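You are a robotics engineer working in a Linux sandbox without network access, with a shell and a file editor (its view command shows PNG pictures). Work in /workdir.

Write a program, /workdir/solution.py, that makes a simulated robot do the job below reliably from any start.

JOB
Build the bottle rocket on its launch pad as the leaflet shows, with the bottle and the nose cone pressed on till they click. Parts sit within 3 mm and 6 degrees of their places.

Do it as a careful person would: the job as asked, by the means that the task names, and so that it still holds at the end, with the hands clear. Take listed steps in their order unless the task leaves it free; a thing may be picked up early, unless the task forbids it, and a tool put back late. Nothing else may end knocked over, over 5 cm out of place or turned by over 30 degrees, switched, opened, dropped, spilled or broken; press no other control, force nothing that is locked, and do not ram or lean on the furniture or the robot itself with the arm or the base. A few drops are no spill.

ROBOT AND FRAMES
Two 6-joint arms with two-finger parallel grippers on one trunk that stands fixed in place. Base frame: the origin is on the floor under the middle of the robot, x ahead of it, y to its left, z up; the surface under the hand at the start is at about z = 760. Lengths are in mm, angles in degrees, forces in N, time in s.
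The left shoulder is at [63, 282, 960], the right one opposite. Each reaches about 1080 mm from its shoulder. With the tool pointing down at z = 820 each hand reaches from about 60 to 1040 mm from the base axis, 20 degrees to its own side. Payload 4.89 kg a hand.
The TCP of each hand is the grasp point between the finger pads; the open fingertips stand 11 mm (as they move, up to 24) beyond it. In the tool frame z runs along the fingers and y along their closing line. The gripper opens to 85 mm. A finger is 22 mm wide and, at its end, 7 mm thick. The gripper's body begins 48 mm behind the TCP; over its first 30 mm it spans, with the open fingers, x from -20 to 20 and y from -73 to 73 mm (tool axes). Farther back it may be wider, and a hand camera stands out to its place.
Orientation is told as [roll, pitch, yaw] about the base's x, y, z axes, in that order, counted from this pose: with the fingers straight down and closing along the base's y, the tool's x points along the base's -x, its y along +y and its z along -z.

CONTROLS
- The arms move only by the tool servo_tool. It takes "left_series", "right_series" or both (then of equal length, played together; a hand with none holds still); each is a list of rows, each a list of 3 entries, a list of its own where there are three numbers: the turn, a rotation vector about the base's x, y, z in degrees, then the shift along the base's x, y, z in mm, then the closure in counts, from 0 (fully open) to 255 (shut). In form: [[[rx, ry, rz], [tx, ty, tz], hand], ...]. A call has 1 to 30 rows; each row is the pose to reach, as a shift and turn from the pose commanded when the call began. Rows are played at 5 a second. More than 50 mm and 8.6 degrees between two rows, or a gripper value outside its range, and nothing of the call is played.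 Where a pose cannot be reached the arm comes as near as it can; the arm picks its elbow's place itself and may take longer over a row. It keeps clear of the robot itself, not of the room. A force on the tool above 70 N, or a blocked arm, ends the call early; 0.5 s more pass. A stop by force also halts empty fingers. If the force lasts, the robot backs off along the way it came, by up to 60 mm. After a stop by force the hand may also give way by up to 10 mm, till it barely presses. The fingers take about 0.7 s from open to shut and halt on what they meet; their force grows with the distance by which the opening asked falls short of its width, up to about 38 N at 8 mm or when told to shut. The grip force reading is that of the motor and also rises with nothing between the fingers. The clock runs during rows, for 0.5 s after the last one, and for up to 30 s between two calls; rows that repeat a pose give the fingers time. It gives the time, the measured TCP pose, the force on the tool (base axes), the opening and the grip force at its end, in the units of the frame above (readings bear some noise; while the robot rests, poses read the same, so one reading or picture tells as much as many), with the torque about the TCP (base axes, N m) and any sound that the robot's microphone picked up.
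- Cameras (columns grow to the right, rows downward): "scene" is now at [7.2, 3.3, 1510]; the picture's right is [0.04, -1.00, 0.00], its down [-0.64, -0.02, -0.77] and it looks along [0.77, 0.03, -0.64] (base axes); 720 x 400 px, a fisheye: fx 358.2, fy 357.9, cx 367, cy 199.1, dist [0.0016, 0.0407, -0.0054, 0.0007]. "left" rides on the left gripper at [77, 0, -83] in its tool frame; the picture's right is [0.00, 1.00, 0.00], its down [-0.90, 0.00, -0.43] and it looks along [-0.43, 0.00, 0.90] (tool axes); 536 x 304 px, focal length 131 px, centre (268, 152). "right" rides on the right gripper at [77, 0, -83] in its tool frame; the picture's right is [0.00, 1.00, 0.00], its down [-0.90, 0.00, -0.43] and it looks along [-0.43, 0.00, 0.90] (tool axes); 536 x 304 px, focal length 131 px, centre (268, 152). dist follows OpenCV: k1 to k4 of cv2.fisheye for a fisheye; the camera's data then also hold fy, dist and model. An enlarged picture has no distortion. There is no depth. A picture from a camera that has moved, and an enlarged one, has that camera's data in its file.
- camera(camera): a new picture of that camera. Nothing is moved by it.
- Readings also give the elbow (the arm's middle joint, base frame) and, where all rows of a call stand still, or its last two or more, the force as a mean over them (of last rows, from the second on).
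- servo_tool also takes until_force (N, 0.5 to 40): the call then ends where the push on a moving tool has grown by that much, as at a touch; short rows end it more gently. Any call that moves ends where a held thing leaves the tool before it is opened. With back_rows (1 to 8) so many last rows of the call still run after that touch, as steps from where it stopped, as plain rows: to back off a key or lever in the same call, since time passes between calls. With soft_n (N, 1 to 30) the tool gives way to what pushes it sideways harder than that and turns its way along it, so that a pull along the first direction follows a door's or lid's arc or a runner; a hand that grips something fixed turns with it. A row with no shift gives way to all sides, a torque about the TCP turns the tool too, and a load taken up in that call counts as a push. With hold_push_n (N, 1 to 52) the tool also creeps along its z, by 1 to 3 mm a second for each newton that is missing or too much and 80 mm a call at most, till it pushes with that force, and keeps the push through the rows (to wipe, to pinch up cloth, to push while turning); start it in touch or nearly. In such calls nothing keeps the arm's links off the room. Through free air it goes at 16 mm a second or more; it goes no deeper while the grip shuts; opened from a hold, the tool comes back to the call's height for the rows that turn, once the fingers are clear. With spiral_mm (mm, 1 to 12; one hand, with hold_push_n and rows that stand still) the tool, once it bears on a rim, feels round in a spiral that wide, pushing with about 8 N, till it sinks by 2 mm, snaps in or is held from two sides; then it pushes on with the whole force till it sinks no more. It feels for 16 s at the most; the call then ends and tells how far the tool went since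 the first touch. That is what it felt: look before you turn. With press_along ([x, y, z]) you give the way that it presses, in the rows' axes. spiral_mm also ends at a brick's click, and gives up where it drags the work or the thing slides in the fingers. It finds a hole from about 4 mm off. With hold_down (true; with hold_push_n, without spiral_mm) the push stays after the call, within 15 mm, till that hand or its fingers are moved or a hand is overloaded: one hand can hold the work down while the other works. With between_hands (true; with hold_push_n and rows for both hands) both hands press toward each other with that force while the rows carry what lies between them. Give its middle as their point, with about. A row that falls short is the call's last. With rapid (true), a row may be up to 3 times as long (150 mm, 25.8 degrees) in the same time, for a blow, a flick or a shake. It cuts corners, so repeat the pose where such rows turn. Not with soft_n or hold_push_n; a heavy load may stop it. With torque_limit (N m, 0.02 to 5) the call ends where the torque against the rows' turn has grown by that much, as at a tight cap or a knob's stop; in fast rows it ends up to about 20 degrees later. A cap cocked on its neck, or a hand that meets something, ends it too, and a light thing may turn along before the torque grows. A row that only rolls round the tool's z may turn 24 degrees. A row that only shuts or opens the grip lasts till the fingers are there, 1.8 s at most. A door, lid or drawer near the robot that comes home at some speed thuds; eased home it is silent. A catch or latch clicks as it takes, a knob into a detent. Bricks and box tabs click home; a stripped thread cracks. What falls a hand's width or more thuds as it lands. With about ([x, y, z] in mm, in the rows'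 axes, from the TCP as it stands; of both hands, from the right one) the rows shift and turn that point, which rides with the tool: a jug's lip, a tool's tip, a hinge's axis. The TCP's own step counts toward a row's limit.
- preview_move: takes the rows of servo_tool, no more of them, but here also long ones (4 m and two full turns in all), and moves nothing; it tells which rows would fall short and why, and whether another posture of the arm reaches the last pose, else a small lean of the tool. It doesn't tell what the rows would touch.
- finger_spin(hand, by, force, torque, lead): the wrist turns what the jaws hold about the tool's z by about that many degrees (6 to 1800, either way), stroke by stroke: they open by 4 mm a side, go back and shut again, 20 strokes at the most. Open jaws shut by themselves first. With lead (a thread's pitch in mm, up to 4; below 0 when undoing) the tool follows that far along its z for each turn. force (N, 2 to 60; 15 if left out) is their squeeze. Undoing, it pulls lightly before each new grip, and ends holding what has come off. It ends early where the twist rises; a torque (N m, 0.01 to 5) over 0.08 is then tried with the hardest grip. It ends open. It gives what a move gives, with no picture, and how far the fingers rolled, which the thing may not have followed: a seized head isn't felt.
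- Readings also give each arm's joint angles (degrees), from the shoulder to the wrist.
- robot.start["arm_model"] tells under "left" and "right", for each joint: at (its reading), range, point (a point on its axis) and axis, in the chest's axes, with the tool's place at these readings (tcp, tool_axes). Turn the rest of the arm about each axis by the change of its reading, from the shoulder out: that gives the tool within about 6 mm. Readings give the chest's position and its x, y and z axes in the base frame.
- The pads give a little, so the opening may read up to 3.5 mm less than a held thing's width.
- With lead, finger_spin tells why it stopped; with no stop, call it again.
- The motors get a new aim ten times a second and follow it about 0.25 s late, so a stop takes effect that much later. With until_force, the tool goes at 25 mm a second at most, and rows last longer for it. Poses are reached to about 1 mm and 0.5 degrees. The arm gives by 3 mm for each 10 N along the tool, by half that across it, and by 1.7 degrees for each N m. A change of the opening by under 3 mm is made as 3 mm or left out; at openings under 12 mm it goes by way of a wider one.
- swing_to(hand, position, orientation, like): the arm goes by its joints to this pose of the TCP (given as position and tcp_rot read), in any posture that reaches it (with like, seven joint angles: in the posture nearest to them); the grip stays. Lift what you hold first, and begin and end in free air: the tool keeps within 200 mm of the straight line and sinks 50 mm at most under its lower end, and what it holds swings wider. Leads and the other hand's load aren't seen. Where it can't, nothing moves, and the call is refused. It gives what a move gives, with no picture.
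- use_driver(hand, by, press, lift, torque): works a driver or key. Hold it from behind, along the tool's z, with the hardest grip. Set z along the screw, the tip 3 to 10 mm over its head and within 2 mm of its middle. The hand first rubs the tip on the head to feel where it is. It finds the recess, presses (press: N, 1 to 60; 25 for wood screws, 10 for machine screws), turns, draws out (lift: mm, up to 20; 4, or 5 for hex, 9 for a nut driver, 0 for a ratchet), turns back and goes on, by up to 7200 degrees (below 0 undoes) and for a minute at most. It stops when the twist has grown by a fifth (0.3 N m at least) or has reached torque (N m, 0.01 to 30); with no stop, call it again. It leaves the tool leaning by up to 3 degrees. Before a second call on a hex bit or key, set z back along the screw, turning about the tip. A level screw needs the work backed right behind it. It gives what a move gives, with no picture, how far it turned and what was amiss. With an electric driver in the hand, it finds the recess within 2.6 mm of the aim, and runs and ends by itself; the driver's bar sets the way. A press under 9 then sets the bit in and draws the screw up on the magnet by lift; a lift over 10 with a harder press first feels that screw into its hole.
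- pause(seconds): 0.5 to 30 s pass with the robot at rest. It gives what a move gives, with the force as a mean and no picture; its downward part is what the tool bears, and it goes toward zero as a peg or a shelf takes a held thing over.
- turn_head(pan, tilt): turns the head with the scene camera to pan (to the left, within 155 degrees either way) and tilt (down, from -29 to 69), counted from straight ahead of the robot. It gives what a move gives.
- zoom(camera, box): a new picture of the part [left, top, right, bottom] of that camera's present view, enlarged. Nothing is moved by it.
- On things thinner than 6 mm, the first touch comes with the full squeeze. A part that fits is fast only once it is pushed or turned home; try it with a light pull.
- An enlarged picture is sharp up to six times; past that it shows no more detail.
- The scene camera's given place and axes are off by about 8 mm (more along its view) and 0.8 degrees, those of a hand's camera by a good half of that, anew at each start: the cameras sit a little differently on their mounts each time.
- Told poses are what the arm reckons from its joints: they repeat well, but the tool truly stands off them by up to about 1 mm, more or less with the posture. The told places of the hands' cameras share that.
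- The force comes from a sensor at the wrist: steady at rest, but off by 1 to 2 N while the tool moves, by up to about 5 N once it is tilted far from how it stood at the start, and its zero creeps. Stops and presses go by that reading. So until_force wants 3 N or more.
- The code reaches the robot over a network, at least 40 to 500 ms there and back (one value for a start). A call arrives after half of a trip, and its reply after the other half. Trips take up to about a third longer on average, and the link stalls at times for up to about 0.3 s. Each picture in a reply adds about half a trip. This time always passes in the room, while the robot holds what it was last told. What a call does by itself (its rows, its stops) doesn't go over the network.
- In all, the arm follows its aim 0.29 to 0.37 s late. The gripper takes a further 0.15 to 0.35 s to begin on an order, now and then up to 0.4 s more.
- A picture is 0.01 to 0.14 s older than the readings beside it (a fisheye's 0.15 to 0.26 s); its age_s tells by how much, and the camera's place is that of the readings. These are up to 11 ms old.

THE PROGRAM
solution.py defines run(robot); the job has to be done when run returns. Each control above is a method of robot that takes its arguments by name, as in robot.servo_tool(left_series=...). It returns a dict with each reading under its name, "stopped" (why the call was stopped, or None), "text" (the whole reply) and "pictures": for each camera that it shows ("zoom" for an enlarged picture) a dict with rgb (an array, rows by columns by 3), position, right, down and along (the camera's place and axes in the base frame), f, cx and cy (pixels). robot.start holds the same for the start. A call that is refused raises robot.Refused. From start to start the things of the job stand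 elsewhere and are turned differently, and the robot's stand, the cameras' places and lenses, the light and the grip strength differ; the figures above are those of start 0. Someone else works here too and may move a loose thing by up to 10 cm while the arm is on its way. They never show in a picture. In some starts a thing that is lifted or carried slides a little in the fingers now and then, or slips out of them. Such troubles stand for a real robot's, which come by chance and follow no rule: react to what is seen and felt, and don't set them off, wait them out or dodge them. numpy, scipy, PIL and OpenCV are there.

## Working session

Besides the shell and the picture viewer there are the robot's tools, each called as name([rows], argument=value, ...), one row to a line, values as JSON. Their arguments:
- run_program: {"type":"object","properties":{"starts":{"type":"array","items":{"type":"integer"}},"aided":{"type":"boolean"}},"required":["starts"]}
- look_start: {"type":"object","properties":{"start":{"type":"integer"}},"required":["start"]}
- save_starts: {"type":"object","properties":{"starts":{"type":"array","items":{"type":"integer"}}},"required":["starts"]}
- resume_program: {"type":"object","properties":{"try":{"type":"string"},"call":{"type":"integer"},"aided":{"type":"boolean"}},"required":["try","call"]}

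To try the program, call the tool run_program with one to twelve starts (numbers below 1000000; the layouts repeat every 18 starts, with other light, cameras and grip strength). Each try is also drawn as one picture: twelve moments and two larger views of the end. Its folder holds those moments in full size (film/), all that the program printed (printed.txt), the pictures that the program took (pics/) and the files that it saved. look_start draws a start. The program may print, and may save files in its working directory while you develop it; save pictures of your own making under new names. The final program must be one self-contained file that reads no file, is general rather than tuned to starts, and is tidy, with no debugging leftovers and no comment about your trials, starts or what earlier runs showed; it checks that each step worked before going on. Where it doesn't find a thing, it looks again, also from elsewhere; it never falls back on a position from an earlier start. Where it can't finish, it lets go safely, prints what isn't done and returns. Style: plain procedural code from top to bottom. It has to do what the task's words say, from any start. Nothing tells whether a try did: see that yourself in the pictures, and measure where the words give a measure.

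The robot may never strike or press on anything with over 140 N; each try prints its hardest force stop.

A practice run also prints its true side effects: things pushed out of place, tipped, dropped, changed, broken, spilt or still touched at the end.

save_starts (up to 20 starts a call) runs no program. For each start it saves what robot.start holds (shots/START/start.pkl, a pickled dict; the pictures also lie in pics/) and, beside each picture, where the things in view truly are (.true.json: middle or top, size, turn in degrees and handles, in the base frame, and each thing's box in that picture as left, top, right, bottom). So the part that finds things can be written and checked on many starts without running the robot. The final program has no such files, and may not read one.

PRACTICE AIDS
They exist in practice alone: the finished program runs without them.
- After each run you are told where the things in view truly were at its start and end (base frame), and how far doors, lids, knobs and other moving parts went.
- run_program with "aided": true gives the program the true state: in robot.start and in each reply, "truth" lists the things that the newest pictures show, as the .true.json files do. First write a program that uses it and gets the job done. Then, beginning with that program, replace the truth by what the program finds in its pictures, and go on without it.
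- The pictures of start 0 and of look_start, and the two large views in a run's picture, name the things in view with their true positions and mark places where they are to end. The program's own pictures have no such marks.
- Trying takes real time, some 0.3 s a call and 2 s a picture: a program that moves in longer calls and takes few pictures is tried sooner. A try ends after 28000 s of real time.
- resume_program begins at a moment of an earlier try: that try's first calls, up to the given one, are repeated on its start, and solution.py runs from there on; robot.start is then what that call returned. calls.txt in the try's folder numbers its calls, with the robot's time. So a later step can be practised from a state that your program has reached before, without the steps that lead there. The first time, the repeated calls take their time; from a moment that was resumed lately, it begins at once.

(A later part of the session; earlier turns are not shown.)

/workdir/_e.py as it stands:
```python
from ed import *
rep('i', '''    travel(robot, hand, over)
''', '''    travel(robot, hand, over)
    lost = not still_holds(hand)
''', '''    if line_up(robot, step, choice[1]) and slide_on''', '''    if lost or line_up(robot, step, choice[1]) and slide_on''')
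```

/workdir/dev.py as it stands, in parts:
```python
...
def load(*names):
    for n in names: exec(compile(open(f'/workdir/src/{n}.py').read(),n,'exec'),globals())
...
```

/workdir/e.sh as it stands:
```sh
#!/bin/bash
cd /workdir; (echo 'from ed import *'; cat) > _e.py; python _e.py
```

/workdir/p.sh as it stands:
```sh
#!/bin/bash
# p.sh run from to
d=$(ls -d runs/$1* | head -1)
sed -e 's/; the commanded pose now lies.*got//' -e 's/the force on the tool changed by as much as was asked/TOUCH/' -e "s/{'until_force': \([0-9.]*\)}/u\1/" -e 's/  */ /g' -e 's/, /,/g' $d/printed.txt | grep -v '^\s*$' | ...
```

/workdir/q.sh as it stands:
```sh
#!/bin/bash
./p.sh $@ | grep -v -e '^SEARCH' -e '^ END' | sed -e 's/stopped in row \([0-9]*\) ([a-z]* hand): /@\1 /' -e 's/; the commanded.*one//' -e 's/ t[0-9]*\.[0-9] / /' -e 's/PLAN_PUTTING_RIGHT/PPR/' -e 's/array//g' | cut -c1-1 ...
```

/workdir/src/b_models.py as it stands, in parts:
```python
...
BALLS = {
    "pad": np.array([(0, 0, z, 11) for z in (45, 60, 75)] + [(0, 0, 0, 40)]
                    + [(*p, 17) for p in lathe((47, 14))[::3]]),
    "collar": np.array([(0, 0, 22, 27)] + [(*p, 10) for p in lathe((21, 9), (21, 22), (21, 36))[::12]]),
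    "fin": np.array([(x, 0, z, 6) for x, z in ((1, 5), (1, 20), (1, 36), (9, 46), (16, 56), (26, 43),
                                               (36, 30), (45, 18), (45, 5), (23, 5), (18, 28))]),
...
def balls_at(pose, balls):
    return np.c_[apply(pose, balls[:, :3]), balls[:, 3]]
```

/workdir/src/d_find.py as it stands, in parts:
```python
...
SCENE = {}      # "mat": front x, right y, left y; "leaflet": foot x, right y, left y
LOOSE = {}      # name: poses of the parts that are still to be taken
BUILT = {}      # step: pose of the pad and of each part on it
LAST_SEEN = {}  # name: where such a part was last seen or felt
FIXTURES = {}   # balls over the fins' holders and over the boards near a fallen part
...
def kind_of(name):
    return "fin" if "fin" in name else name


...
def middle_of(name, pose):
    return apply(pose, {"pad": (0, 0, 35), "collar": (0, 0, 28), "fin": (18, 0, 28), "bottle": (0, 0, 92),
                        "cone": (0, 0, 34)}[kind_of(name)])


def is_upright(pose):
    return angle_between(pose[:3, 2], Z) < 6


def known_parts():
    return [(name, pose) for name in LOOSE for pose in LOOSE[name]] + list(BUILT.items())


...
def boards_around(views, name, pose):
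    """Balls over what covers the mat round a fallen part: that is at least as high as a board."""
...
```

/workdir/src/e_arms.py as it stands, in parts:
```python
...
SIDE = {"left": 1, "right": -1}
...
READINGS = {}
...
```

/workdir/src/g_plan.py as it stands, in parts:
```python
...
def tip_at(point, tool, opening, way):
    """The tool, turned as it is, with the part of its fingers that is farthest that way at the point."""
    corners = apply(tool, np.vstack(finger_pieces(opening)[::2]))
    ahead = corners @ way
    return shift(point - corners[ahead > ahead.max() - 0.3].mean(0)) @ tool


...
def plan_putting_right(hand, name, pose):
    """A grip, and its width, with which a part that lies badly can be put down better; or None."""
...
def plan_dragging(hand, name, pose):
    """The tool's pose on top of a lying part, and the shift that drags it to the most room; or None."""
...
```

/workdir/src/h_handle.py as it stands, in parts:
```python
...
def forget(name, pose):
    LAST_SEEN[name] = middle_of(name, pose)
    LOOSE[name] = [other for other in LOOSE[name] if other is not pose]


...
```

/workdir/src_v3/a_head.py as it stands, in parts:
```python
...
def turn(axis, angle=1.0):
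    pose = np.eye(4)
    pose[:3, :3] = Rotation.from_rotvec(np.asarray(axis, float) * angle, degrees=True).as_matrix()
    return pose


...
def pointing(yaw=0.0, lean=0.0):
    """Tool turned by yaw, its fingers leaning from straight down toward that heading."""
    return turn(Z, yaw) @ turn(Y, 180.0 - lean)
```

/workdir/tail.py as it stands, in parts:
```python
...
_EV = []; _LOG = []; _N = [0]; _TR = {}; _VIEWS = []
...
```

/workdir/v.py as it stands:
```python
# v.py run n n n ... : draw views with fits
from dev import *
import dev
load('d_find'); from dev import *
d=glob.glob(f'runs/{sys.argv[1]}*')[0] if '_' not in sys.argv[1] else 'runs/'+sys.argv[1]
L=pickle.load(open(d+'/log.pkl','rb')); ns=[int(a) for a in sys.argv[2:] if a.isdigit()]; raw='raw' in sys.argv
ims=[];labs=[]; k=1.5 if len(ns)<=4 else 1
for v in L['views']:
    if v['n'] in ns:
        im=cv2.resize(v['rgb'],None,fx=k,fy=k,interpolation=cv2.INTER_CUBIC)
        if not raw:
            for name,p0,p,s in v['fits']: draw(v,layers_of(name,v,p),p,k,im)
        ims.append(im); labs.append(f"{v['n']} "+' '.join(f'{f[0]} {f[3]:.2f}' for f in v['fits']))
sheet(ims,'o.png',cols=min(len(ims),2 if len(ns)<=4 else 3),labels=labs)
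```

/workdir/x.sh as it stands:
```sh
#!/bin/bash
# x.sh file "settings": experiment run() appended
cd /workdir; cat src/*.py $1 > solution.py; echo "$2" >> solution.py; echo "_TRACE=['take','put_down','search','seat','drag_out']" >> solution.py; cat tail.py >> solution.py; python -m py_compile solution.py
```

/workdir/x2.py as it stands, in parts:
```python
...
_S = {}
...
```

run_program(starts=[2,5,10], aided=true)

```text
start 2: the program ran to its end; ended at 320 s after 170 calls; force stops 0; side effects: none; picture: runs/030_start2/film.png
truly, at the start (base frame, mm): launch pad middle [674.0, 75.0, 802.0], turned -98.0 degrees; fin collar middle [662.0, 257.0, 791.0], turned -87.0 degrees; rocket fin middle [744.0, 320.0, 800.0], turned 3.0 degrees; rocket fin middle [746.0, 280.0, 800.0], turned 3.0 degrees; rocket fin middle [748.0, 241.0, 800.0], turned 3.0 degrees; rocket fin middle [749.0, 201.0, 800.0], turned 3.0 degrees; rocket bottle middle [746.0, -86.0, 795.0], turned 152.0 degrees; nose cone middle [680.0, -148.0, 805.0], turned -85.0 degrees; short bottle sleeve middle [675.0, 455.0, 804.0], turned -90.0 degrees; rocket first parts board middle [705.0, 259.0, 770.0], turned -87.0 degrees; tall bottle sleeve middle [675.0, 585.0, 817.0], turned -90.0 degrees; rocket second parts board middle [715.0, -183.0, 772.0], turned -85.0 degrees; plain bank tube middle [805.0, 460.0, 810.0], turned -90.0 degrees; glue gun switch middle [715.0, -366.0, 846.0], turned to -12.0 degrees (shut -12.0, open 12.0)
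truly, at the end (base frame, mm): launch pad middle [674.0, 75.0, 802.0], turned -98.0 degrees; fin collar middle [674.0, 75.0, 812.0], turned -90.0 degrees; rocket fin middle [674.0, 27.0, 824.0], turned -90.0 degrees; rocket fin middle [746.0, 280.0, 800.0], turned 3.0 degrees; rocket fin middle [674.0, 123.0, 824.0], turned 90.0 degrees; rocket fin middle [749.0, 201.0, 800.0], turned 3.0 degrees; rocket bottle middle [746.0, -86.0, 795.0], turned 152.0 degrees; nose cone middle [680.0, -148.0, 805.0], turned -85.0 degrees; glue gun switch middle [715.0, -366.0, 846.0], turned to -12.0 degrees (shut -12.0, open 12.0); hot glue stick middle [715.0, -436.0, 865.0], turned 0.0 degrees; short bottle sleeve middle [675.0, 455.0, 804.0], turned -90.0 degrees; hot glue gun middle [715.0, -396.0, 815.0], turned 90.0 degrees; glue gun trigger middle [715.0, -405.0, 804.0], slid to -0.0 (shut 0.0, open 10.0); rocket first parts board middle [705.0, 259.0, 770.0], turned -87.0 degrees; rocket second parts board middle [715.0, -183.0, 772.0], turned -85.0 degrees; tall bottle sleeve middle [675.0, 585.0, 817.0], turned -90.0 degrees
truly, parts that move: glue gun switch turns from -12 (shut) to 12 (open) degrees: -12 at the start, -12 to -12 on the way, -12 at the end; glue gun trigger slides from 0 (shut) to 10 (open) mm: -0 at the start, -0 to -0 on the way, -0 at the end
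                                                                                                                                                                                                                                                                                                                                                                                                                                                                                                                                                                                                                                                                                                                                                                                                                                                                                                                                                                                                                                                                                                                                                                                                                                                                                                                                                                                                                                                                                                                                                                                                                                                                                                                                                                                                                                                                                                                                                                                                                                                                                                                                                                                                                                                                                                                                                                                                                                                                                                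            END ['red fin on the right'] 170 thud#57 <red z922#58> thud#106 <red z966#107> red6#156

start 5: the program ran to its end; ended at 383 s after 225 calls; force stops 0; side effects: none; picture: runs/030_start5/film.png
truly, at the start (base frame, mm): launch pad middle [779.0, 99.0, 802.0], turned -94.0 degrees; fin collar middle [717.0, 305.0, 791.0], turned -90.0 degrees; rocket fin middle [802.0, 365.0, 800.0], turned 0.0 degrees; rocket fin middle [802.0, 325.0, 800.0], turned 0.0 degrees; rocket fin middle [802.0, 285.0, 800.0], turned 0.0 degrees; rocket fin middle [802.0, 245.0, 800.0], turned 0.0 degrees; rocket bottle middle [795.0, -147.0, 842.0], turned -90.0 degrees; nose cone middle [728.0, -67.0, 805.0], turned -90.0 degrees; short bottle sleeve middle [725.0, 505.0, 804.0], turned -90.0 degrees; rocket first parts board middle [760.0, 305.0, 770.0], turned -90.0 degrees; tall bottle sleeve middle [725.0, 635.0, 817.0], turned -90.0 degrees; glue gun switch middle [765.0, -316.0, 846.0], turned to -12.0 degrees (shut -12.0, open 12.0); plain bank tube middle [855.0, 510.0, 810.0], turned -90.0 degrees; rocket second parts board middle [760.0, -105.0, 772.0], turned -90.0 degrees; hot glue stick middle [765.0, -386.0, 865.0], turned 0.0 degrees; hot glue gun middle [765.0, -346.0, 815.0], turned 90.0 degrees
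truly, at the end (base frame, mm): launch pad middle [779.0, 99.0, 802.0], turned -94.0 degrees; fin collar middle [778.0, 99.0, 812.0], turned -90.0 degrees; rocket fin middle [778.0, 147.0, 824.0], turned 90.0 degrees; rocket fin middle [802.0, 325.0, 800.0], turned 0.0 degrees; rocket fin middle [778.0, 51.0, 824.0], turned -90.0 degrees; rocket fin middle [802.0, 245.0, 800.0], turned 0.0 degrees; rocket bottle middle [795.0, -148.0, 842.0], turned -90.0 degrees; nose cone middle [729.0, -68.0, 805.0], turned -90.0 degrees; hot glue stick middle [765.0, -386.0, 865.0], turned 0.0 degrees; glue gun switch middle [765.0, -316.0, 846.0], turned to -12.0 degrees (shut -12.0, open 12.0); hot glue gun middle [765.0, -346.0, 815.0], turned 90.0 degrees; glue gun trigger middle [765.0, -355.0, 804.0], slid to -0.0 (shut 0.0, open 10.0); short bottle sleeve middle [725.0, 505.0, 804.0], turned -90.0 degrees; rocket first parts board middle [760.0, 305.0, 770.0], turned -90.0 degrees; hot glue stick middle [877.0, -345.0, 813.0], turned 61.0 degrees; rocket second parts board middle [761.0, -106.0, 772.0], turned -90.0 degrees
truly, parts that move: glue gun switch turns from -12 (shut) to 12 (open) degrees: -12 at the start, -12 to -12 on the way, -12 at the end; glue gun trigger slides from 0 (shut) to 10 (open) mm: -0 at the start, -0 to -0 on the way, -0 at the end
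                                                                                                                                                                                                                                                                                                                                                                                                                                                                                                                                                                                                                                                                                                                                                                                                                                                                                                                                                                                                                                                                                                                                                                                                                                                                                                                                                                                                                                                                                                                                                                                                                                                                                                                                                                                                                                                                                                                                                                                                                                                                                                                                                                                                                                                                                                                                                                                                                                                                               END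 ['red fin on the right'] 225 thud#57 <red z924#58> thud#128 <red z922#129> seat!#135 red3#160 DROP#182 take!#183

start 10: the program ran to its end; ended at 322 s after 180 calls; force stops 0; side effects: none; picture: runs/030_start10/film.png
truly, at the start (base frame, mm): launch pad middle [771.0, -43.0, 802.0], turned -97.0 degrees; fin collar middle [767.0, 155.0, 791.0], turned -90.0 degrees; rocket fin middle [852.0, 215.0, 800.0], turned 0.0 degrees; rocket fin middle [852.0, 175.0, 800.0], turned 0.0 degrees; rocket fin middle [852.0, 135.0, 800.0], turned 0.0 degrees; rocket fin middle [852.0, 95.0, 800.0], turned 0.0 degrees; rocket bottle middle [771.0, -316.0, 795.0], turned 132.0 degrees; nose cone middle [778.0, -217.0, 805.0], turned -90.0 degrees; glue gun switch middle [815.0, -466.0, 846.0], turned to -12.0 degrees (shut -12.0, open 12.0); hot glue stick middle [815.0, -536.0, 865.0], turned 0.0 degrees; hot glue gun middle [815.0, -496.0, 815.0], turned 90.0 degrees; glue gun trigger middle [815.0, -505.0, 804.0], slid to -0.0 (shut 0.0, open 10.0); rocket second parts board middle [810.0, -255.0, 772.0], turned -90.0 degrees; hot glue stick middle [927.0, -495.0, 813.0], turned 61.0 degrees; hot glue stick middle [963.0, -495.0, 813.0], turned -60.0 degrees; coin middle [958.0, -395.0, 765.0], turned 110.0 degrees
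truly, at the end (base frame, mm): launch pad middle [771.0, -43.0, 802.0], turned -97.0 degrees; fin collar middle [771.0, -43.0, 812.0], turned -90.0 degrees; rocket fin middle [771.0, 5.0, 824.0], turned 90.0 degrees; rocket fin middle [852.0, 175.0, 800.0], turned 0.0 degrees; rocket fin middle [771.0, -91.0, 824.0], turned -90.0 degrees; rocket fin middle [852.0, 95.0, 800.0], turned 0.0 degrees; rocket bottle middle [771.0, -316.0, 795.0], turned 132.0 degrees; nose cone middle [778.0, -217.0, 805.0], turned -90.0 degrees; short bottle sleeve middle [775.0, 355.0, 804.0], turned -90.0 degrees; tall bottle sleeve middle [775.0, 485.0, 817.0], turned -90.0 degrees; glue gun switch middle [815.0, -466.0, 846.0], turned to -12.0 degrees (shut -12.0, open 12.0); rocket second parts board middle [810.0, -255.0, 772.0], turned -90.0 degrees; hot glue stick middle [815.0, -536.0, 865.0], turned 0.0 degrees; hot glue gun middle [815.0, -496.0, 815.0], turned 90.0 degrees; rocket first parts board middle [810.0, 155.0, 770.0], turned -90.0 degrees; plain bank tube middle [905.0, 360.0, 810.0], turned -90.0 degrees
truly, parts that move: glue gun switch turns from -12 (shut) to 12 (open) degrees: -12 at the start, -12 to -12 on the way, -12 at the end; glue gun trigger slides from 0 (shut) to 10 (open) mm: -0 at the start, -0 to -0 on the way, -0 at the end
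                                                                                                                                                                                                                                                                                                                                                                                                                                                                                                                                                                                                                                                                                                                                                                                                                                                                                                                                                                                                                                                                                                                                                                                                                                                                                                                                                                                                                                                                                                                                                                                                                                                                                                                                                                                                                                                                                                                                                                                                                                                                                                                                                                                                                                                                                                                                                                                                                                                                                                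           END ['red fin on the right'] 180 <red z921#58> seat!#64 DROP#141 thud#141 <red z952#142>
```

```bash
cd /workdir && ./q.sh 030_start2 114 135 | cut -c1-170; ./x.sh x2.py "DROPS={'collar':2}; SKIP=['bottle','cone','yellow','red']; UPTO=-3; SEED=1"
```

```text
 #115 l n5 p[540.2,202.8,917.5] r[-0.3,-16.9,45.0] F[0.8,-0.7,0.3] w23.2/0 
 #116 l n14 p[586.7,180.3,830.7] r[1.6,54.2,-7.0] F[-0.4,2.7,0.1] w23.2/0 
 #117 l n5 u6 p[559.5,184.6,809.8] r[1.7,54.2,-7.0] F[-0.3,2.8,-0.6] w23.2/0 
 see#118 red fin [497.7 193.2 811.2 170.8 128.9] moved[-0.6 -0.2 -0. ] share 0.96 err[-0.4 0.1 -1.1 -1.2] tilt129
 #119 l n2 p[557.1,184.9,809.0] r[0.2,54.1,-8.2] F[-0.4,1.9,-0.5] w23.2/0 
 #120 l n11 u5 p[521.6,188.9,783.5] r[1.1,53.7,-8.0] F[-0.5,2.2,0.8] w23.2/0 @11 TOUCH 
 see#121 red fin [498. 193.1 811.2 171.1 128.9] moved[ 0.3 -0.1 0. ] share 0.94 err[-0.1 -0.1 -1.1 -0.9] tilt129
 #122 l n3 u5 p[521.5,189.4,783.4] r[0.2,53.7,-8.2] F[-0.7,2.1,1.1] w23.2/1 @3 TOUCH 
 #123 l n5 p[521.5,189.4,783.5] r[0.2,53.7,-8.1] F[-0.7,1.9,1.2] w9.5/44 
 #124 l n6 p[521.5,189.6,808.1] r[0.3,53.7,-8.1] F[-0.4,2.8,0.0] w9.5/44 
 #125 l n4 p[521.4,189.5,843.6] r[0.3,53.7,-8.1] F[-0.9,2.3,-0.6] w9.5/44 
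TAKE left red fin 4.7 -> True
 #126 l n24 p[552.6,231.6,863.7] r[0.6,-36.1,-149.9] F[-0.6,0.9,0.8] w9.2/44 
 held#127 red fin [ 577.3 246.1 840.8 -148.1 39.7] moved[-0.6 -0.2 -0.1] share 0.75 err[-0.5 0.3 0.2 -0.1] tilt39
 #128 l n10 u4 p[553.2,231.1,823.0] r[-0.4,-37.4,-150.3] F[-0.7,1.4,0.8] w9.2/44 
 #129 l n19 u3 p[553.4,232.0,814.9] r[-0.4,-37.4,-150.3] F[-0.4,1.1,2.0] w9.2/44 @13 TOUCH 
 #130 l n5 p[553.4,232.0,814.9] r[-0.4,-37.4,-150.3] F[-0.3,1.0,1.5] w26.8/0 
 #131 l n8 p[590.5,252.6,871.0] r[-0.4,-37.4,-150.3] F[-1.0,1.2,0.7] w26.8/0 
PUT_DOWN left -> None
 #132 l n5 p[590.5,252.5,870.8] r[-0.2,-37.2,-150.4] F[-0.8,0.9,1.0] w85.2/0 
 #133 l n24 p[530.0,231.9,1037.6] r[0.0,-15.2,-0.2] F[0.4,-0.5,0.5] w85.2/0 
 #135 l n8 p[573.7,221.3,917.7] r[-0.2,-16.9,-45.1] F[0.0,-0.4,0.9] w85.2/0 
```

run_program(starts=[10,11,12,13,14,15], aided=true)

```text
start 10: the program ran to its end; ended at 415 s after 207 calls; force stops 0; side effects: none; picture: runs/031_start10/film.png
truly, at the start (base frame, mm): launch pad middle [771.0, -43.0, 802.0], turned -97.0 degrees; fin collar middle [767.0, 155.0, 791.0], turned -90.0 degrees; rocket fin middle [852.0, 215.0, 800.0], turned 0.0 degrees; rocket fin middle [852.0, 175.0, 800.0], turned 0.0 degrees; rocket fin middle [852.0, 135.0, 800.0], turned 0.0 degrees; rocket fin middle [852.0, 95.0, 800.0], turned 0.0 degrees; rocket bottle middle [771.0, -316.0, 795.0], turned 132.0 degrees; nose cone middle [778.0, -217.0, 805.0], turned -90.0 degrees; glue gun switch middle [815.0, -466.0, 846.0], turned to -12.0 degrees (shut -12.0, open 12.0); hot glue stick middle [815.0, -536.0, 865.0], turned 0.0 degrees; hot glue gun middle [815.0, -496.0, 815.0], turned 90.0 degrees; glue gun trigger middle [815.0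, -505.0, 804.0], slid to -0.0 (shut 0.0, open 10.0); rocket second parts board middle [810.0, -255.0, 772.0], turned -90.0 degrees; hot glue stick middle [927.0, -495.0, 813.0], turned 61.0 degrees; hot glue stick middle [963.0, -495.0, 813.0], turned -60.0 degrees; coin middle [958.0, -395.0, 765.0], turned 110.0 degrees
truly, at the end (base frame, mm): launch pad middle [771.0, -42.0, 802.0], turned -97.0 degrees; fin collar middle [651.0, 229.0, 782.0], turned -89.0 degrees; rocket fin middle [852.0, 215.0, 800.0], turned 0.0 degrees; rocket fin middle [852.0, 175.0, 800.0], turned 0.0 degrees; rocket fin middle [852.0, 135.0, 800.0], turned 0.0 degrees; rocket fin middle [852.0, 95.0, 800.0], turned 0.0 degrees; rocket bottle middle [771.0, -316.0, 795.0], turned 132.0 degrees; nose cone middle [778.0, -217.0, 805.0], turned -90.0 degrees; short bottle sleeve middle [775.0, 355.0, 804.0], turned -90.0 degrees; tall bottle sleeve middle [775.0, 485.0, 817.0], turned -90.0 degrees; glue gun switch middle [815.0, -466.0, 846.0], turned to -12.0 degrees (shut -12.0, open 12.0); rocket second parts board middle [810.0, -255.0, 772.0], turned -90.0 degrees; hot glue stick middle [815.0, -536.0, 865.0], turned 0.0 degrees; hot glue gun middle [815.0, -496.0, 815.0], turned 90.0 degrees; rocket first parts board middle [810.0, 156.0, 770.0], turned -90.0 degrees; plain bank tube middle [905.0, 360.0, 810.0], turned -90.0 degrees
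truly, parts that move: glue gun switch turns from -12 (shut) to 12 (open) degrees: -12 at the start, -12 to -12 on the way, -12 at the end; glue gun trigger slides from 0 (shut) to 10 (open) mm: -0 at the start, -0 to -0 on the way, -0 at the end
                                                                                                                                                                                                                                                                                                                                                                                                                                                                                                                                                                                                                                                                                                                                                                                                                                                                                                                                                                                                                                                                                                                                                                                                                                                                                                                                                                                                                                                                                                                                                                                                                                                                                                                                                                                                                                                                                                                                                                                                                                                                                                                                                                                                                                        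                                                                                                                                                                                                                                                         END ['pad'] 207 <col z921#29> seat!#35 <col z922#78> seat!#84 take!#138 DROP#157 thud#157 DROP#177

start 11: the program ran to its end; ended at 472 s after 206 calls; force stops 0; side effects: none; picture: runs/031_start11/film.png
truly, at the start (base frame, mm): launch pad middle [789.0, 117.0, 802.0], turned -90.0 degrees; fin collar middle [716.0, 266.0, 791.0], turned 101.0 degrees; rocket fin middle [802.0, 346.0, 800.0], turned 1.0 degrees; rocket fin middle [803.0, 306.0, 800.0], turned 1.0 degrees; rocket fin middle [803.0, 266.0, 800.0], turned 1.0 degrees; rocket fin middle [804.0, 226.0, 800.0], turned 1.0 degrees; rocket bottle middle [802.0, -74.0, 794.0], turned -146.0 degrees; nose cone middle [726.0, -94.0, 805.0], turned -90.0 degrees; glue gun switch middle [765.0, -316.0, 846.0], turned to -12.0 degrees (shut -12.0, open 12.0); short bottle sleeve middle [725.0, 505.0, 804.0], turned -90.0 degrees; hot glue stick middle [765.0, -386.0, 865.0], turned 0.0 degrees; rocket first parts board middle [761.0, 286.0, 770.0], turned -89.0 degrees; hot glue gun middle [765.0, -346.0, 815.0], turned 90.0 degrees; rocket second parts board middle [758.0, -132.0, 772.0], turned -90.0 degrees; glue gun trigger middle [765.0, -355.0, 804.0], slid to -0.0 (shut 0.0, open 10.0); tall bottle sleeve middle [725.0, 635.0, 817.0], turned -90.0 degrees
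truly, at the end (base frame, mm): launch pad middle [789.0, 117.0, 802.0], turned -90.0 degrees; fin collar middle [600.0, 110.0, 782.0], turned -90.0 degrees; rocket fin middle [802.0, 346.0, 800.0], turned 1.0 degrees; rocket fin middle [803.0, 306.0, 800.0], turned 1.0 degrees; rocket fin middle [803.0, 266.0, 800.0], turned 1.0 degrees; rocket fin middle [804.0, 227.0, 800.0], turned 0.0 degrees; rocket bottle middle [802.0, -74.0, 794.0], turned -146.0 degrees; nose cone middle [726.0, -94.0, 805.0], turned -90.0 degrees; hot glue stick middle [765.0, -386.0, 865.0], turned 0.0 degrees; glue gun switch middle [765.0, -316.0, 846.0], turned to -12.0 degrees (shut -12.0, open 12.0); hot glue gun middle [765.0, -346.0, 815.0], turned 90.0 degrees; glue gun trigger middle [765.0, -355.0, 804.0], slid to -0.0 (shut 0.0, open 10.0); short bottle sleeve middle [725.0, 505.0, 804.0], turned -90.0 degrees; rocket first parts board middle [761.0, 286.0, 770.0], turned -89.0 degrees; rocket second parts board middle [758.0, -132.0, 772.0], turned -90.0 degrees; hot glue stick middle [877.0, -345.0, 813.0], turned 61.0 degrees
truly, parts that move: glue gun switch turns from -12 (shut) to 12 (open) degrees: -12 at the start, -12 to -12 on the way, -12 at the end; glue gun trigger slides from 0 (shut) to 10 (open) mm: -0 at the start, -0 to -0 on the way, -0 at the end
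                                                                                                                                                                                                                                                                                                                                                                                                                                                                                                                                                                                                                                                                                                                                                                                                                                                                                                                                                                                                                                                                                                                                                                                                                                                                                                                                                                                                                                                                                                                                                                                                                                                                                                                                                                                                                                                                                                                                                                                                                                                                                                                                                                                                                                                                                                                                                                                                                                                                                                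 END ['pad'] 206 take!#22 <col z922#42> seat!#48 <col z922#96> seat!#102 col4#159 col4#166 col3#173

start 12: the program ran to its end; ended at 126 s after 62 calls; force stops 0; side effects: none; picture: runs/031_start12/film.png
truly, at the start (base frame, mm): launch pad middle [849.0, -51.0, 802.0], turned -74.0 degrees; fin collar middle [818.0, 140.0, 791.0], turned -87.0 degrees; rocket fin middle [899.0, 205.0, 800.0], turned 3.0 degrees; rocket fin middle [901.0, 165.0, 800.0], turned 3.0 degrees; rocket fin middle [904.0, 125.0, 800.0], turned 3.0 degrees; rocket fin middle [906.0, 85.0, 800.0], turned 3.0 degrees; rocket bottle middle [920.0, -263.0, 795.0], turned 10.0 degrees; nose cone middle [830.0, -238.0, 805.0], turned -94.0 degrees; glue gun switch middle [865.0, -466.0, 846.0], turned to -12.0 degrees (shut -12.0, open 12.0); hot glue stick middle [865.0, -536.0, 865.0], turned 0.0 degrees; hot glue gun middle [865.0, -496.0, 815.0], turned 90.0 degrees; short bottle sleeve middle [825.0, 355.0, 804.0], turned -90.0 degrees; glue gun trigger middle [865.0, -505.0, 804.0], slid to -0.0 (shut 0.0, open 10.0); rocket second parts board middle [860.0, -278.0, 772.0], turned -94.0 degrees; rocket first parts board middle [861.0, 142.0, 770.0], turned -87.0 degrees; tall bottle sleeve middle [825.0, 485.0, 817.0], turned -90.0 degrees
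truly, at the end (base frame, mm): launch pad middle [850.0, -51.0, 802.0], turned -74.0 degrees; fin collar middle [849.0, -52.0, 812.0], turned 5.0 degrees; rocket fin middle [899.0, 205.0, 800.0], turned 3.0 degrees; rocket fin middle [901.0, 165.0, 800.0], turned 3.0 degrees; rocket fin middle [904.0, 125.0, 800.0], turned 3.0 degrees; rocket fin middle [906.0, 85.0, 800.0], turned 3.0 degrees; rocket bottle middle [920.0, -263.0, 795.0], turned 10.0 degrees; nose cone middle [830.0, -238.0, 805.0], turned -94.0 degrees; short bottle sleeve middle [825.0, 355.0, 804.0], turned -90.0 degrees; tall bottle sleeve middle [825.0, 485.0, 817.0], turned -90.0 degrees; glue gun switch middle [865.0, -466.0, 846.0], turned to -12.0 degrees (shut -12.0, open 12.0); rocket second parts board middle [860.0, -278.0, 772.0], turned -94.0 degrees; hot glue stick middle [865.0, -536.0, 865.0], turned 0.0 degrees; hot glue gun middle [865.0, -496.0, 815.0], turned 90.0 degrees; glue gun trigger middle [865.0, -505.0, 804.0], slid to -0.0 (shut 0.0, open 10.0)
truly, parts that move: glue gun switch turns from -12 (shut) to 12 (open) degrees: -12 at the start, -12 to -12 on the way, -12 at the end; glue gun trigger slides from 0 (shut) to 10 (open) mm: -0 at the start, -0 to -0 on the way, -0 at the end
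                                                                                                                                                                                                                                                                                                                                                                                                                                                                                                                                                                                                                                                                                                                                                                                                                                                                                                                                                                                                                                                                                                                                                                                                                                                                                                                                                                                                                                                                                                                                                                                                                                                                                                                                                                                                                                                                                                                                                                                                                                                                                                                                                                                                                                                                                                                                                                                                                                                                                                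                                             END ['collar'] 62 <col z921#29> seat!#35 <col z922#54>

start 13: the program ran to its end; ended at 92 s after 48 calls; force stops 0; side effects: none; picture: runs/031_start13/film.png
truly, at the start (base frame, mm): launch pad middle [757.0, -19.0, 802.0], turned -101.0 degrees; fin collar middle [717.0, 205.0, 791.0], turned -90.0 degrees; rocket fin middle [802.0, 265.0, 800.0], turned 0.0 degrees; rocket fin middle [802.0, 225.0, 800.0], turned 0.0 degrees; rocket fin middle [802.0, 185.0, 800.0], turned 0.0 degrees; rocket fin middle [802.0, 145.0, 800.0], turned 0.0 degrees; rocket bottle middle [835.0, -206.0, 794.0], turned 32.0 degrees; nose cone middle [728.0, -167.0, 805.0], turned -90.0 degrees; short bottle sleeve middle [725.0, 405.0, 804.0], turned -90.0 degrees; rocket second parts board middle [760.0, -205.0, 772.0], turned -90.0 degrees; rocket first parts board middle [760.0, 205.0, 770.0], turned -90.0 degrees; glue gun switch middle [765.0, -416.0, 846.0], turned to -12.0 degrees (shut -12.0, open 12.0); tall bottle sleeve middle [725.0, 535.0, 817.0], turned -90.0 degrees; plain bank tube middle [855.0, 410.0, 810.0], turned -90.0 degrees; hot glue stick middle [765.0, -486.0, 865.0], turned 0.0 degrees; hot glue gun middle [765.0, -446.0, 815.0], turned 90.0 degrees
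truly, at the end (base frame, mm): launch pad middle [757.0, -19.0, 802.0], turned -101.0 degrees; fin collar middle [734.0, -160.0, 796.0], turned -9.0 degrees; rocket fin middle [802.0, 265.0, 800.0], turned 0.0 degrees; rocket fin middle [802.0, 225.0, 800.0], turned 0.0 degrees; rocket fin middle [802.0, 185.0, 800.0], turned 0.0 degrees; rocket fin middle [802.0, 145.0, 800.0], turned 0.0 degrees; rocket bottle middle [835.0, -206.0, 794.0], turned 32.0 degrees; nose cone middle [724.0, -227.0, 805.0], turned -66.0 degrees; short bottle sleeve middle [725.0, 405.0, 804.0], turned -90.0 degrees; glue gun switch middle [765.0, -416.0, 846.0], turned to -12.0 degrees (shut -12.0, open 12.0); hot glue gun middle [765.0, -446.0, 815.0], turned 90.0 degrees; glue gun trigger middle [765.0, -455.0, 804.0], slid to -0.0 (shut 0.0, open 10.0); tall bottle sleeve middle [725.0, 535.0, 817.0], turned -90.0 degrees; rocket second parts board middle [760.0, -205.0, 772.0], turned -90.0 degrees; rocket first parts board middle [760.0, 205.0, 770.0], turned -90.0 degrees; plain bank tube middle [855.0, 410.0, 810.0], turned -90.0 degrees
truly, parts that move: glue gun switch turns from -12 (shut) to 12 (open) degrees: -12 at the start, -12 to -12 on the way, -12 at the end; glue gun trigger slides from 0 (shut) to 10 (open) mm: -0 at the start, -0 to -0 on the way, -0 at the end
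                                                                                                                                                                                                                                                                                                                                                                                                                                                                                                                                                                                                                                                                                                                                                                                                                                                                                                                                                                                                                                                                                                                                                                                                                                                                                                                                                                                                                                                                                                                                                                                                                                                                                                                                                                                                                                                                                                                                                                                                                                                                                                                                                                                                                                                                                                                                                                                                                                                                                                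                                                              END ['pad'] 48 <col z921#29> seat!#35

start 14: the program ran to its end; ended at 271 s after 143 calls; force stops 0; side effects: none; picture: runs/031_start14/film.png
truly, at the start (base frame, mm): launch pad middle [772.0, -51.0, 802.0], turned -83.0 degrees; fin collar middle [762.0, 131.0, 791.0], turned 31.0 degrees; rocket fin middle [858.0, 196.0, 800.0], turned -10.0 degrees; rocket fin middle [851.0, 156.0, 800.0], turned -10.0 degrees; rocket fin middle [844.0, 117.0, 800.0], turned -10.0 degrees; rocket fin middle [837.0, 77.0, 800.0], turned -10.0 degrees; rocket bottle middle [859.0, -248.0, 794.0], turned -124.0 degrees; nose cone middle [775.0, -246.0, 805.0], turned -85.0 degrees; short bottle sleeve middle [775.0, 355.0, 804.0], turned -90.0 degrees; rocket first parts board middle [806.0, 144.0, 770.0], turned -100.0 degrees
truly, at the end (base frame, mm): launch pad middle [773.0, -51.0, 802.0], turned -83.0 degrees; fin collar middle [772.0, -50.0, 812.0], turned 90.0 degrees; rocket fin middle [858.0, 196.0, 800.0], turned -10.0 degrees; rocket fin middle [851.0, 156.0, 800.0], turned -10.0 degrees; rocket fin middle [844.0, 117.0, 800.0], turned -10.0 degrees; rocket fin middle [837.0, 77.0, 800.0], turned -10.0 degrees; rocket bottle middle [859.0, -248.0, 794.0], turned -124.0 degrees; nose cone middle [775.0, -246.0, 805.0], turned -85.0 degrees; short bottle sleeve middle [775.0, 355.0, 804.0], turned -90.0 degrees; tall bottle sleeve middle [775.0, 485.0, 817.0], turned -90.0 degrees; glue gun switch middle [815.0, -466.0, 846.0], turned to -12.0 degrees (shut -12.0, open 12.0); rocket second parts board middle [810.0, -281.0, 772.0], turned -85.0 degrees; hot glue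 stick middle [815.0, -536.0, 865.0], turned 0.0 degrees; hot glue gun middle [815.0, -496.0, 815.0], turned 90.0 degrees; rocket first parts board middle [806.0, 144.0, 770.0], turned -100.0 degrees; plain bank tube middle [905.0, 360.0, 810.0], turned -90.0 degrees
truly, parts that move: glue gun switch turns from -12 (shut) to 12 (open) degrees: -12 at the start, -12 to -12 on the way, -12 at the end; glue gun trigger slides from 0 (shut) to 10 (open) mm: -0 at the start, -0 to -0 on the way, -0 at the end
                                                                                                                                                                                                                                                                                                                                                                                                                                                                                                                                                                                                                                                                                                                                                                                                                                                                                                                                                                                                                                                                                                                                                                                                                                                                                                                                                                                                                                                                                                                                                                                                                                                                                                                                                                                                                                                                                                                                                            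                                                                                                                                                                                                                                                                                                                                                                                                                                                                                                                                                            END ['collar'] 143 <col z921#30> seat!#36 <col z930#61> seat!#67 spiral#136

start 15: the program ran to its end; ended at 77 s after 42 calls; force stops 0; side effects: none; picture: runs/031_start15/film.png
truly, at the start (base frame, mm): launch pad middle [718.0, 24.0, 802.0], turned -81.0 degrees; fin collar middle [662.0, 222.0, 791.0], turned -95.0 degrees; rocket fin middle [751.0, 275.0, 800.0], turned -5.0 degrees; rocket fin middle [748.0, 235.0, 800.0], turned -5.0 degrees; rocket fin middle [744.0, 195.0, 800.0], turned -5.0 degrees; rocket fin middle [741.0, 155.0, 800.0], turned -5.0 degrees; rocket bottle middle [775.0, -178.0, 794.0], turned -32.0 degrees; nose cone middle [676.0, -192.0, 805.0], turned -89.0 degrees; short bottle sleeve middle [675.0, 405.0, 804.0], turned -90.0 degrees; rocket first parts board middle [704.0, 219.0, 770.0], turned -95.0 degrees; tall bottle sleeve middle [675.0, 535.0, 817.0], turned -90.0 degrees; plain bank tube middle [805.0, 410.0, 810.0], turned -90.0 degrees; rocket second parts board middle [708.0, -230.0, 772.0], turned -89.0 degrees; slotted card lid middle [805.0, 540.0, 767.0], turned -90.0 degrees; glue gun switch middle [715.0, -416.0, 846.0], turned to -12.0 degrees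 (shut -12.0, open 12.0); card ear middle [928.0, 490.0, 783.0], turned -75.0 degrees
truly, at the end (base frame, mm): launch pad middle [718.0, 24.0, 802.0], turned -81.0 degrees; fin collar middle [719.0, 116.0, 789.0], turned 95.0 degrees; rocket fin middle [751.0, 275.0, 800.0], turned -5.0 degrees; rocket fin middle [748.0, 235.0, 800.0], turned -5.0 degrees; rocket fin middle [744.0, 196.0, 800.0], turned -5.0 degrees; rocket fin middle [741.0, 156.0, 800.0], turned -6.0 degrees; rocket bottle middle [775.0, -178.0, 794.0], turned -32.0 degrees; nose cone middle [676.0, -192.0, 805.0], turned -89.0 degrees; short bottle sleeve middle [675.0, 405.0, 804.0], turned -90.0 degrees; glue gun switch middle [715.0, -416.0, 846.0], turned to -12.0 degrees (shut -12.0, open 12.0); hot glue gun middle [715.0, -446.0, 815.0], turned 90.0 degrees; glue gun trigger middle [715.0, -455.0, 804.0], slid to -0.0 (shut 0.0, open 10.0); tall bottle sleeve middle [675.0, 535.0, 817.0], turned -90.0 degrees; rocket second parts board middle [708.0, -230.0, 772.0], turned -89.0 degrees; rocket first parts board middle [704.0, 219.0, 770.0], turned -95.0 degrees; plain bank tube middle [805.0, 410.0, 810.0], turned -90.0 degrees
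truly, parts that move: glue gun switch turns from -12 (shut) to 12 (open) degrees: -12 at the start, -12 to -12 on the way, -12 at the end; glue gun trigger slides from 0 (shut) to 10 (open) mm: -0 at the start, -0 to -0 on the way, -0 at the end
                                                                                                                                                                                                                                                                                                                                                                                                                                                                                                                                                                                                                                                                                                                                                                                                                                                                                                                                                                                                                                                                                                                                                                                                                                                                                                                                                                                                                                                                                                                                                                                                                                                                                                                                                                                                                                                                                                                                                                                                                                                                                                                                                                                                                                        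                                                                                                                                                                                                                                                                                                                      END ['pad'] 42 <col z922#29> seat!#35
```

```bash
cd /workdir && for s in 10 11; do echo "== $s"; ./q.sh 031_start$s 84 220 | grep -v '^ #\|^ see\|^ rest' | cut -c1-130; done; for s in 13 15; do echo "== $s"; ./q.sh 031_start$s 35 220 | grep -v '^ #\|^ see'| cut -c1-130; done; python v.py 031_start13 41 43 45 raw; cp o.png o1.png; python v.py 031_start15 37 39 41; python - <<'EOF'
from PIL import Image
a,b=Image.open('o1.png'),Image.open('o.png'); print(a.size,b.size)
c=Image.new('RGB',(max(a.width,b.width),a.height+b.height)); c.paste(a,(0,0)); c.paste(b,(0,a.height)); c.resize((c.width*2//3,c.height*2//3)).save('o.png')
EOF
```

```text
== 10
 fallen: none
 fallen#106 collar [534.4 -14.8 786.6 -95. 90.3] ny-0.71 share 0.94 err[-0.2 0.4 -0.5 -0. ] tilt90
PLAN_STEP left collar -> None
PPR left collar -> (([-4.9,-4.9,29.8]),([ 0.5,0.5,-0.6]),52.6)
TAKE left collar 52.6 -> True
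 held#122 collar [650.2 110.5 809.8 -0.1 0.7] moved[ 0.4 0.3 -0.6] share 0.85 err[-0.9 0.2 0.3 -0.1] tilt0
PUT_DOWN left -> None
 fallen#131 collar [650.4 109.3 760. -90.1 0. ] ny-0.00 share 0.91 err[-0.6 0.3 0.5 -0.1] tilt0
PLAN_STEP left collar -> (([ 0.,0.,36.]),0)
TAKE left collar 58.7 -> False
 fallen#143 collar [642.6 209.2 760. 92.1 0. ] ny0.00 share 0.91 err[-1.4 0.2 0.5 0.1] tilt0
PLAN_STEP left collar -> (([ 0.,0.,36.]),0)
TAKE left collar 58.7 -> True
TRAVEL @6 the held thing left the tool
The collar has slipped out of the fingers.
 fallen#163 collar [687.9 120.1 760. 91.3 0. ] ny0.00 share 0.91 err[-1.1 0.1 0.5 -0.7] tilt0
PLAN_STEP left collar -> (([ 0.,0.,36.]),0)
TAKE left collar 58.7 -> True
TRAVEL @7 the held thing left the tool
The collar has slipped out of the fingers.
 fallen: none
 fallen#187 collar [ 730.7 34.5 773.8 -100.7 30.9] ny0.36 share 0.91 err[-0.5 0.5 0.1 -8.7] tilt31
PLAN_STEP left collar -> (([ 0.,0.,36.]),0)
TAKE left collar 58.7 -> True
 held#202 collar [650.6 230.4 810.6 0.2 0.3] moved[-0.2 0.5 -0.1] share 0.76 err[-1.3 0.4 0.1 -0.8] tilt1
PUT_DOWN left -> None
Not done: collar,red fin on the left,red fin on the right,yellow fin in front,yellow fin at the back,bottle,cone
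== 11
TAKE left collar 58.7 -> True
TRAVEL left the tool
SITS collar [-0.2 -0.8 1.3] [0.3 0.4 0.4] 0.06
SEAT collar -> False
 fallen: none
 fallen#112 collar [690.8 127.3 805.6 -36. 179.7] ny0.00 share 0.88 err[-0.1 -1.8 1.1 -1. ] tilt180
PLAN_STEP left collar -> None
PPR left collar -> (([ 0. ,45.3,17.8]),([-0. ,-0.9,0.5]),15.8)
TAKE left collar 15.8 -> True
 held#128 collar [626. 109.4 839.6 -90.1 90.5] moved[-1.7 -0.5 -0.3] share 0.57 err[ -0.5 -1.5 0.4 -20.1] tilt90
PUT_DOWN left -> None
 fallen#138 collar [628.5 110.2 789.9 -90.1 89.9] ny1.00 share 0.93 err[-0. -1.7 1. -0.1] tilt90
PLAN_STEP left collar -> (([ 0.,0.,36.]),34)
TAKE left collar 58.7 -> True
 held#159 collar [786.4 117.9 883.8 89.9 6.7] moved[-3. 0.3 -2.4] share 0.27 err[-0.9 -0.1 -0.8 -0.1] tilt1
 held#166 collar [785.3 116.2 884.9 90. 6.6] moved[-2.9 0.3 -2.3] share 0.28 err[-0.1 -0.8 -0.7 -0. ] tilt1
 held#173 collar [786.3 115.3 883.9 90.1 5.2] moved[-2.4 0.2 -1.9] share 0.26 err[-0.6 -0.6 -0.7 0.1] tilt1
 held#176 collar [600.7 110.7 809.6 -0.4 0.4] moved[ 0.2 0.2 -0.4] share 0.62 err[ 0.5 -0.3 1.1 -0.4] tilt0
PUT_DOWN left -> None
 fallen#186 collar [599.1 109.8 760.1 0.1 0. ] ny-0.00 share 0.88 err[ 0.1 -1.2 0.6 -0.9] tilt0
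PLAN_STEP left collar -> (([ 0.,0.,36.]),0)
TAKE left collar 58.7 -> True
 held#201 collar [599.7 109.8 810.7 -0.1 0.7] moved[-0.3 -0. 0.6] share 0.71 err[ 0.7 -1. 0.2 -0.1] tilt0
PUT_DOWN left -> None
Not done: collar,red fin on the left,red fin on the right,yellow fin in front,yellow fin at the back,bottle,cone
== 13
 fallen: none
 rest [0.94,0.74,1.04]
 fallen#45 collar [ 729.4 -182.2 795.7 172. 89.1] ny0.70 share 0.82 err[-1.1 -0. 0.1 1. ] tilt90
PLAN_STEP left collar -> None
PPR left collar -> None
PPR right collar -> None
Not done: collar,red fin on the left,red fin on the right,yellow fin in front,yellow fin at the back,bottle,cone
== 15
 rest [0.94,1.04,0.93]
 fallen#39 collar [717.6 109.9 810.5 3.9 163.6] ny-0.28 share 0.88 err[-0.9 0.2 -0.1 -1.1] tilt163
PLAN_STEP left collar -> None
PPR left collar -> None
PPR right collar -> None
Not done: collar,red fin on the left,red fin on the right,yellow fin in front,yellow fin at the back,bottle,cone
(1608, 912) (1608, 456)
```

View /workdir/o.png

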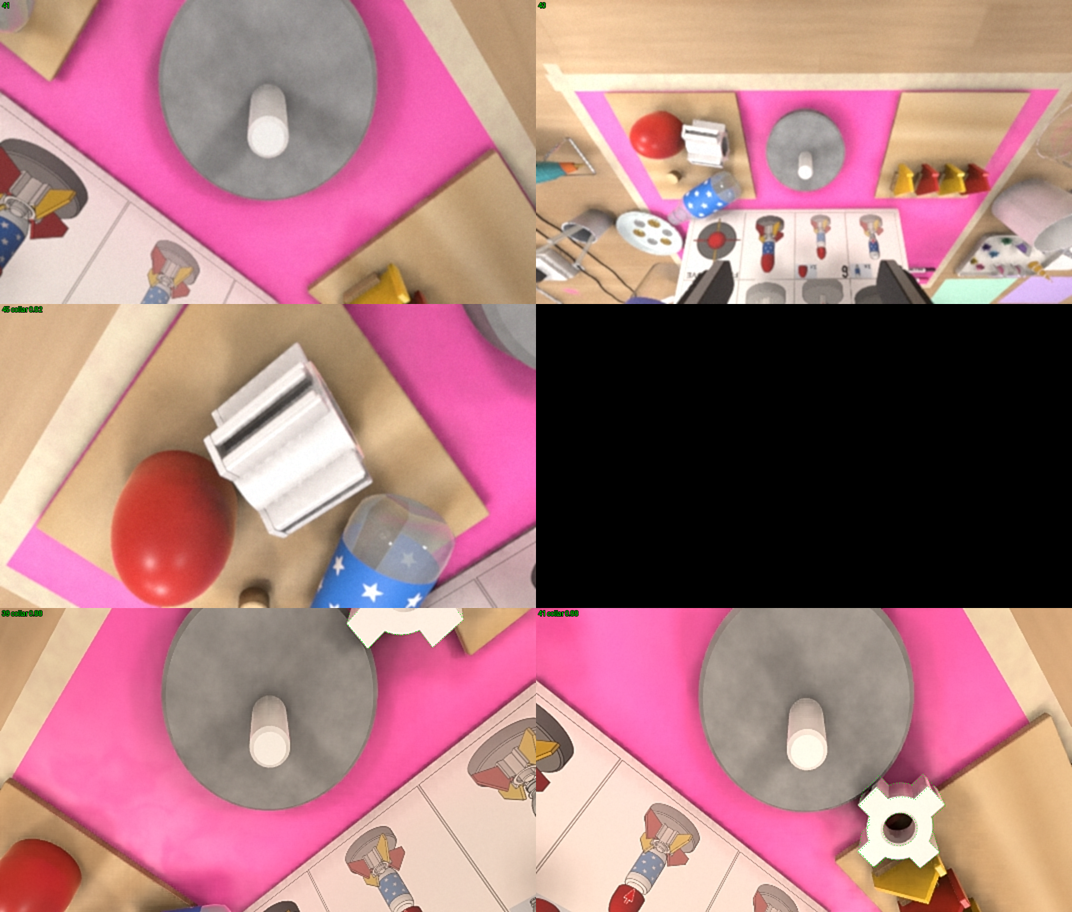

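```bash
cd /workdir && ./e.sh <<'EOF'
rep('g', '''    for lean, flip in itertools.product((35, 50, 65, 90, 120), (0, 180)):
''', '''    for lean, flip in itertools.product((35, 50, 65, 90, 120) + (150, 180) * (kind == "collar"), (0, 180)):
''', '''        if kind == "collar":
            grips.append((5, tip_at((-20.5, 0, 22), pointing(0, lean) @ turn(Z, flip), 15.8, X), 15.8))
''', '''        if kind == "collar" and lean <= 120:
            grips.append((5, tip_at((-20.5, 0, 22), pointing(0, lean) @ turn(Z, flip), 15.8, X), 15.8))
''')
rep('i', 'for _ in range(12):', 'for _ in range(24):')
rep('f', '''def examine(''', '''def forget_displaced(name, pose):
    """Loose parts count as missing if this one now lies where they were."""
    a = balls_at(pose, BALLS[kind_of(name)])
    for other, place in known_parts():
        b = balls_at(place, BALLS[kind_of(other)])
        if other in LOOSE and (cdist(a[:, :3], b[:, :3]) - a[:, 3:] - b[:, 3]).min() < -18:
            forget(other, place)


def examine(''', '''        LOOSE.setdefault(name, []).append(pose)
        FIXTURES["boards"]''', '''        forget_displaced(name, pose)
        LOOSE.setdefault(name, []).append(pose)
        FIXTURES["boards"]''',
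'''def scan(''', '''def forget(name, pose):
    LAST_SEEN[name] = middle_of(name, pose)
    LOOSE[name] = [other for other in LOOSE[name] if other is not pose]


def scan(''')
rep('h', '''def forget(name, pose):
    LAST_SEEN[name] = middle_of(name, pose)
    LOOSE[name] = [other for other in LOOSE[name] if other is not pose]


''', '')
EOF
cat > t19.py <<'EOF'
import sys, pickle, glob, numpy as np, time
exec(''.join(open(f).read() for f in sorted(glob.glob('src/*.py'))))
np.set_printoptions(precision=1, suppress=True, linewidth=200)
L=pickle.load(open(f'runs/{sys.argv[1]}/log.pkl','rb')); name=sys.argv[2]
SCENE.update(L['scene']); BUILT.update(L['built']); LOOSE.update(L['loose'])
for h in SIDE: READINGS.update({h+'_position':[520,330*SIDE[h],1000],h+'_tcp_rot':[0,0,0],h+'_grip_width':85})
pose=[p for p in LOOSE[name] if not is_upright(p)][0]
first=[f for v in L['views'][:16] for f in v['fits'] if 'fin' in f[0]]
for k,f in enumerate(first[:4]): FIXTURES[k]=balls_at(f[2],BALLS['holder'])
vs=[v for v in L['views'] if any(f[2] is not None and np.allclose(f[2],pose) for f in v['fits'])][-2:]
FIXTURES['boards']=boards_around(vs,name,pose)
LOOSE[name]=[p for p in LOOSE[name] if p is not pose]; forget_displaced(name,pose); LOOSE[name].append(pose)
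print({k:len(v) for k,v in LOOSE.items()})
for h in SIDE:
    t=time.time(); r=plan_putting_right(h,name,pose); print(h, r and ((pose@r[0])[:3,2:].T, r[1]), time.time()-t)
    if 'fin' in name:
        t=time.time(); r=plan_dragging(h,name,pose); print('drag', r and (r[0][:3,2:].T, r[1]), time.time()-t)
EOF
python t19.py 031_start13 collar; python t19.py 031_start15 collar; python t19.py 029_start2 "red fin"
```

```text
{'collar': 1, 'red fin': 2, 'yellow fin': 2, 'bottle': 1, 'cone': 0}
left (array([[   0.4,   -0.7,   -0.6],
       [ 703.5, -147.9,  827.7]]), 15.8) 0.2651801109313965
right (array([[   0.4,   -0.7,   -0.6],
       [ 703.5, -147.9,  827.7]]), 15.8) 0.32248353958129883
{'collar': 1, 'red fin': 2, 'yellow fin': 2, 'bottle': 1, 'cone': 1}
left (array([[ -0.3,  -0.1,  -0.9],
       [720.9, 117.7, 796. ]]), 52.6) 0.09685301780700684
right (array([[  0. ,   0.3,  -1. ],
       [717.9, 114.1, 796.1]]), 52.6) 0.06990385055541992
{'collar': 0, 'red fin': 1, 'yellow fin': 2, 'bottle': 1, 'cone': 1}
left None 0.11136007308959961
drag (array([[  0. ,   0. ,  -1. ],
       [803.4, 174.3, 796.2]]), array([-21. , -50.8,   0. ])) 0.2354745864868164
right None 0.11025357246398926
drag (array([[  0. ,   0.3,  -0.9],
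       [803.4, 172.6, 797. ]]), array([-21. , -50.8,   0. ])) 0.23782706260681152
```

```bash
cd /workdir && cat >> x2.py <<'EOF'
FORCE_DRAG = False
_ppr = plan_putting_right
def plan_putting_right(hand, name, pose):
    if FORCE_DRAG and 'fin' in name and abs(pose[2, 1]) > 0.8 and _S.get('drags', 0) < sum(v for k, v in _S.items() if 'fin' in k): return None
    return _ppr(hand, name, pose)
_drag_out = drag_out
def drag_out(*a):
    _S['drags'] = _S.get('drags', 0) + 1; _EV.append(f"drag#{_N[0]}"); print('DRAG', middle_of(a[2], a[3]), a[5])
    return _drag_out(*a)
EOF
./x.sh x2.py "DROPS={'collar':1,'red':1}; SKIP=['bottle','cone','yellow']; UPTO=-3; SEED=2; FORCE_DRAG=True"
```

```text
(no output)
```

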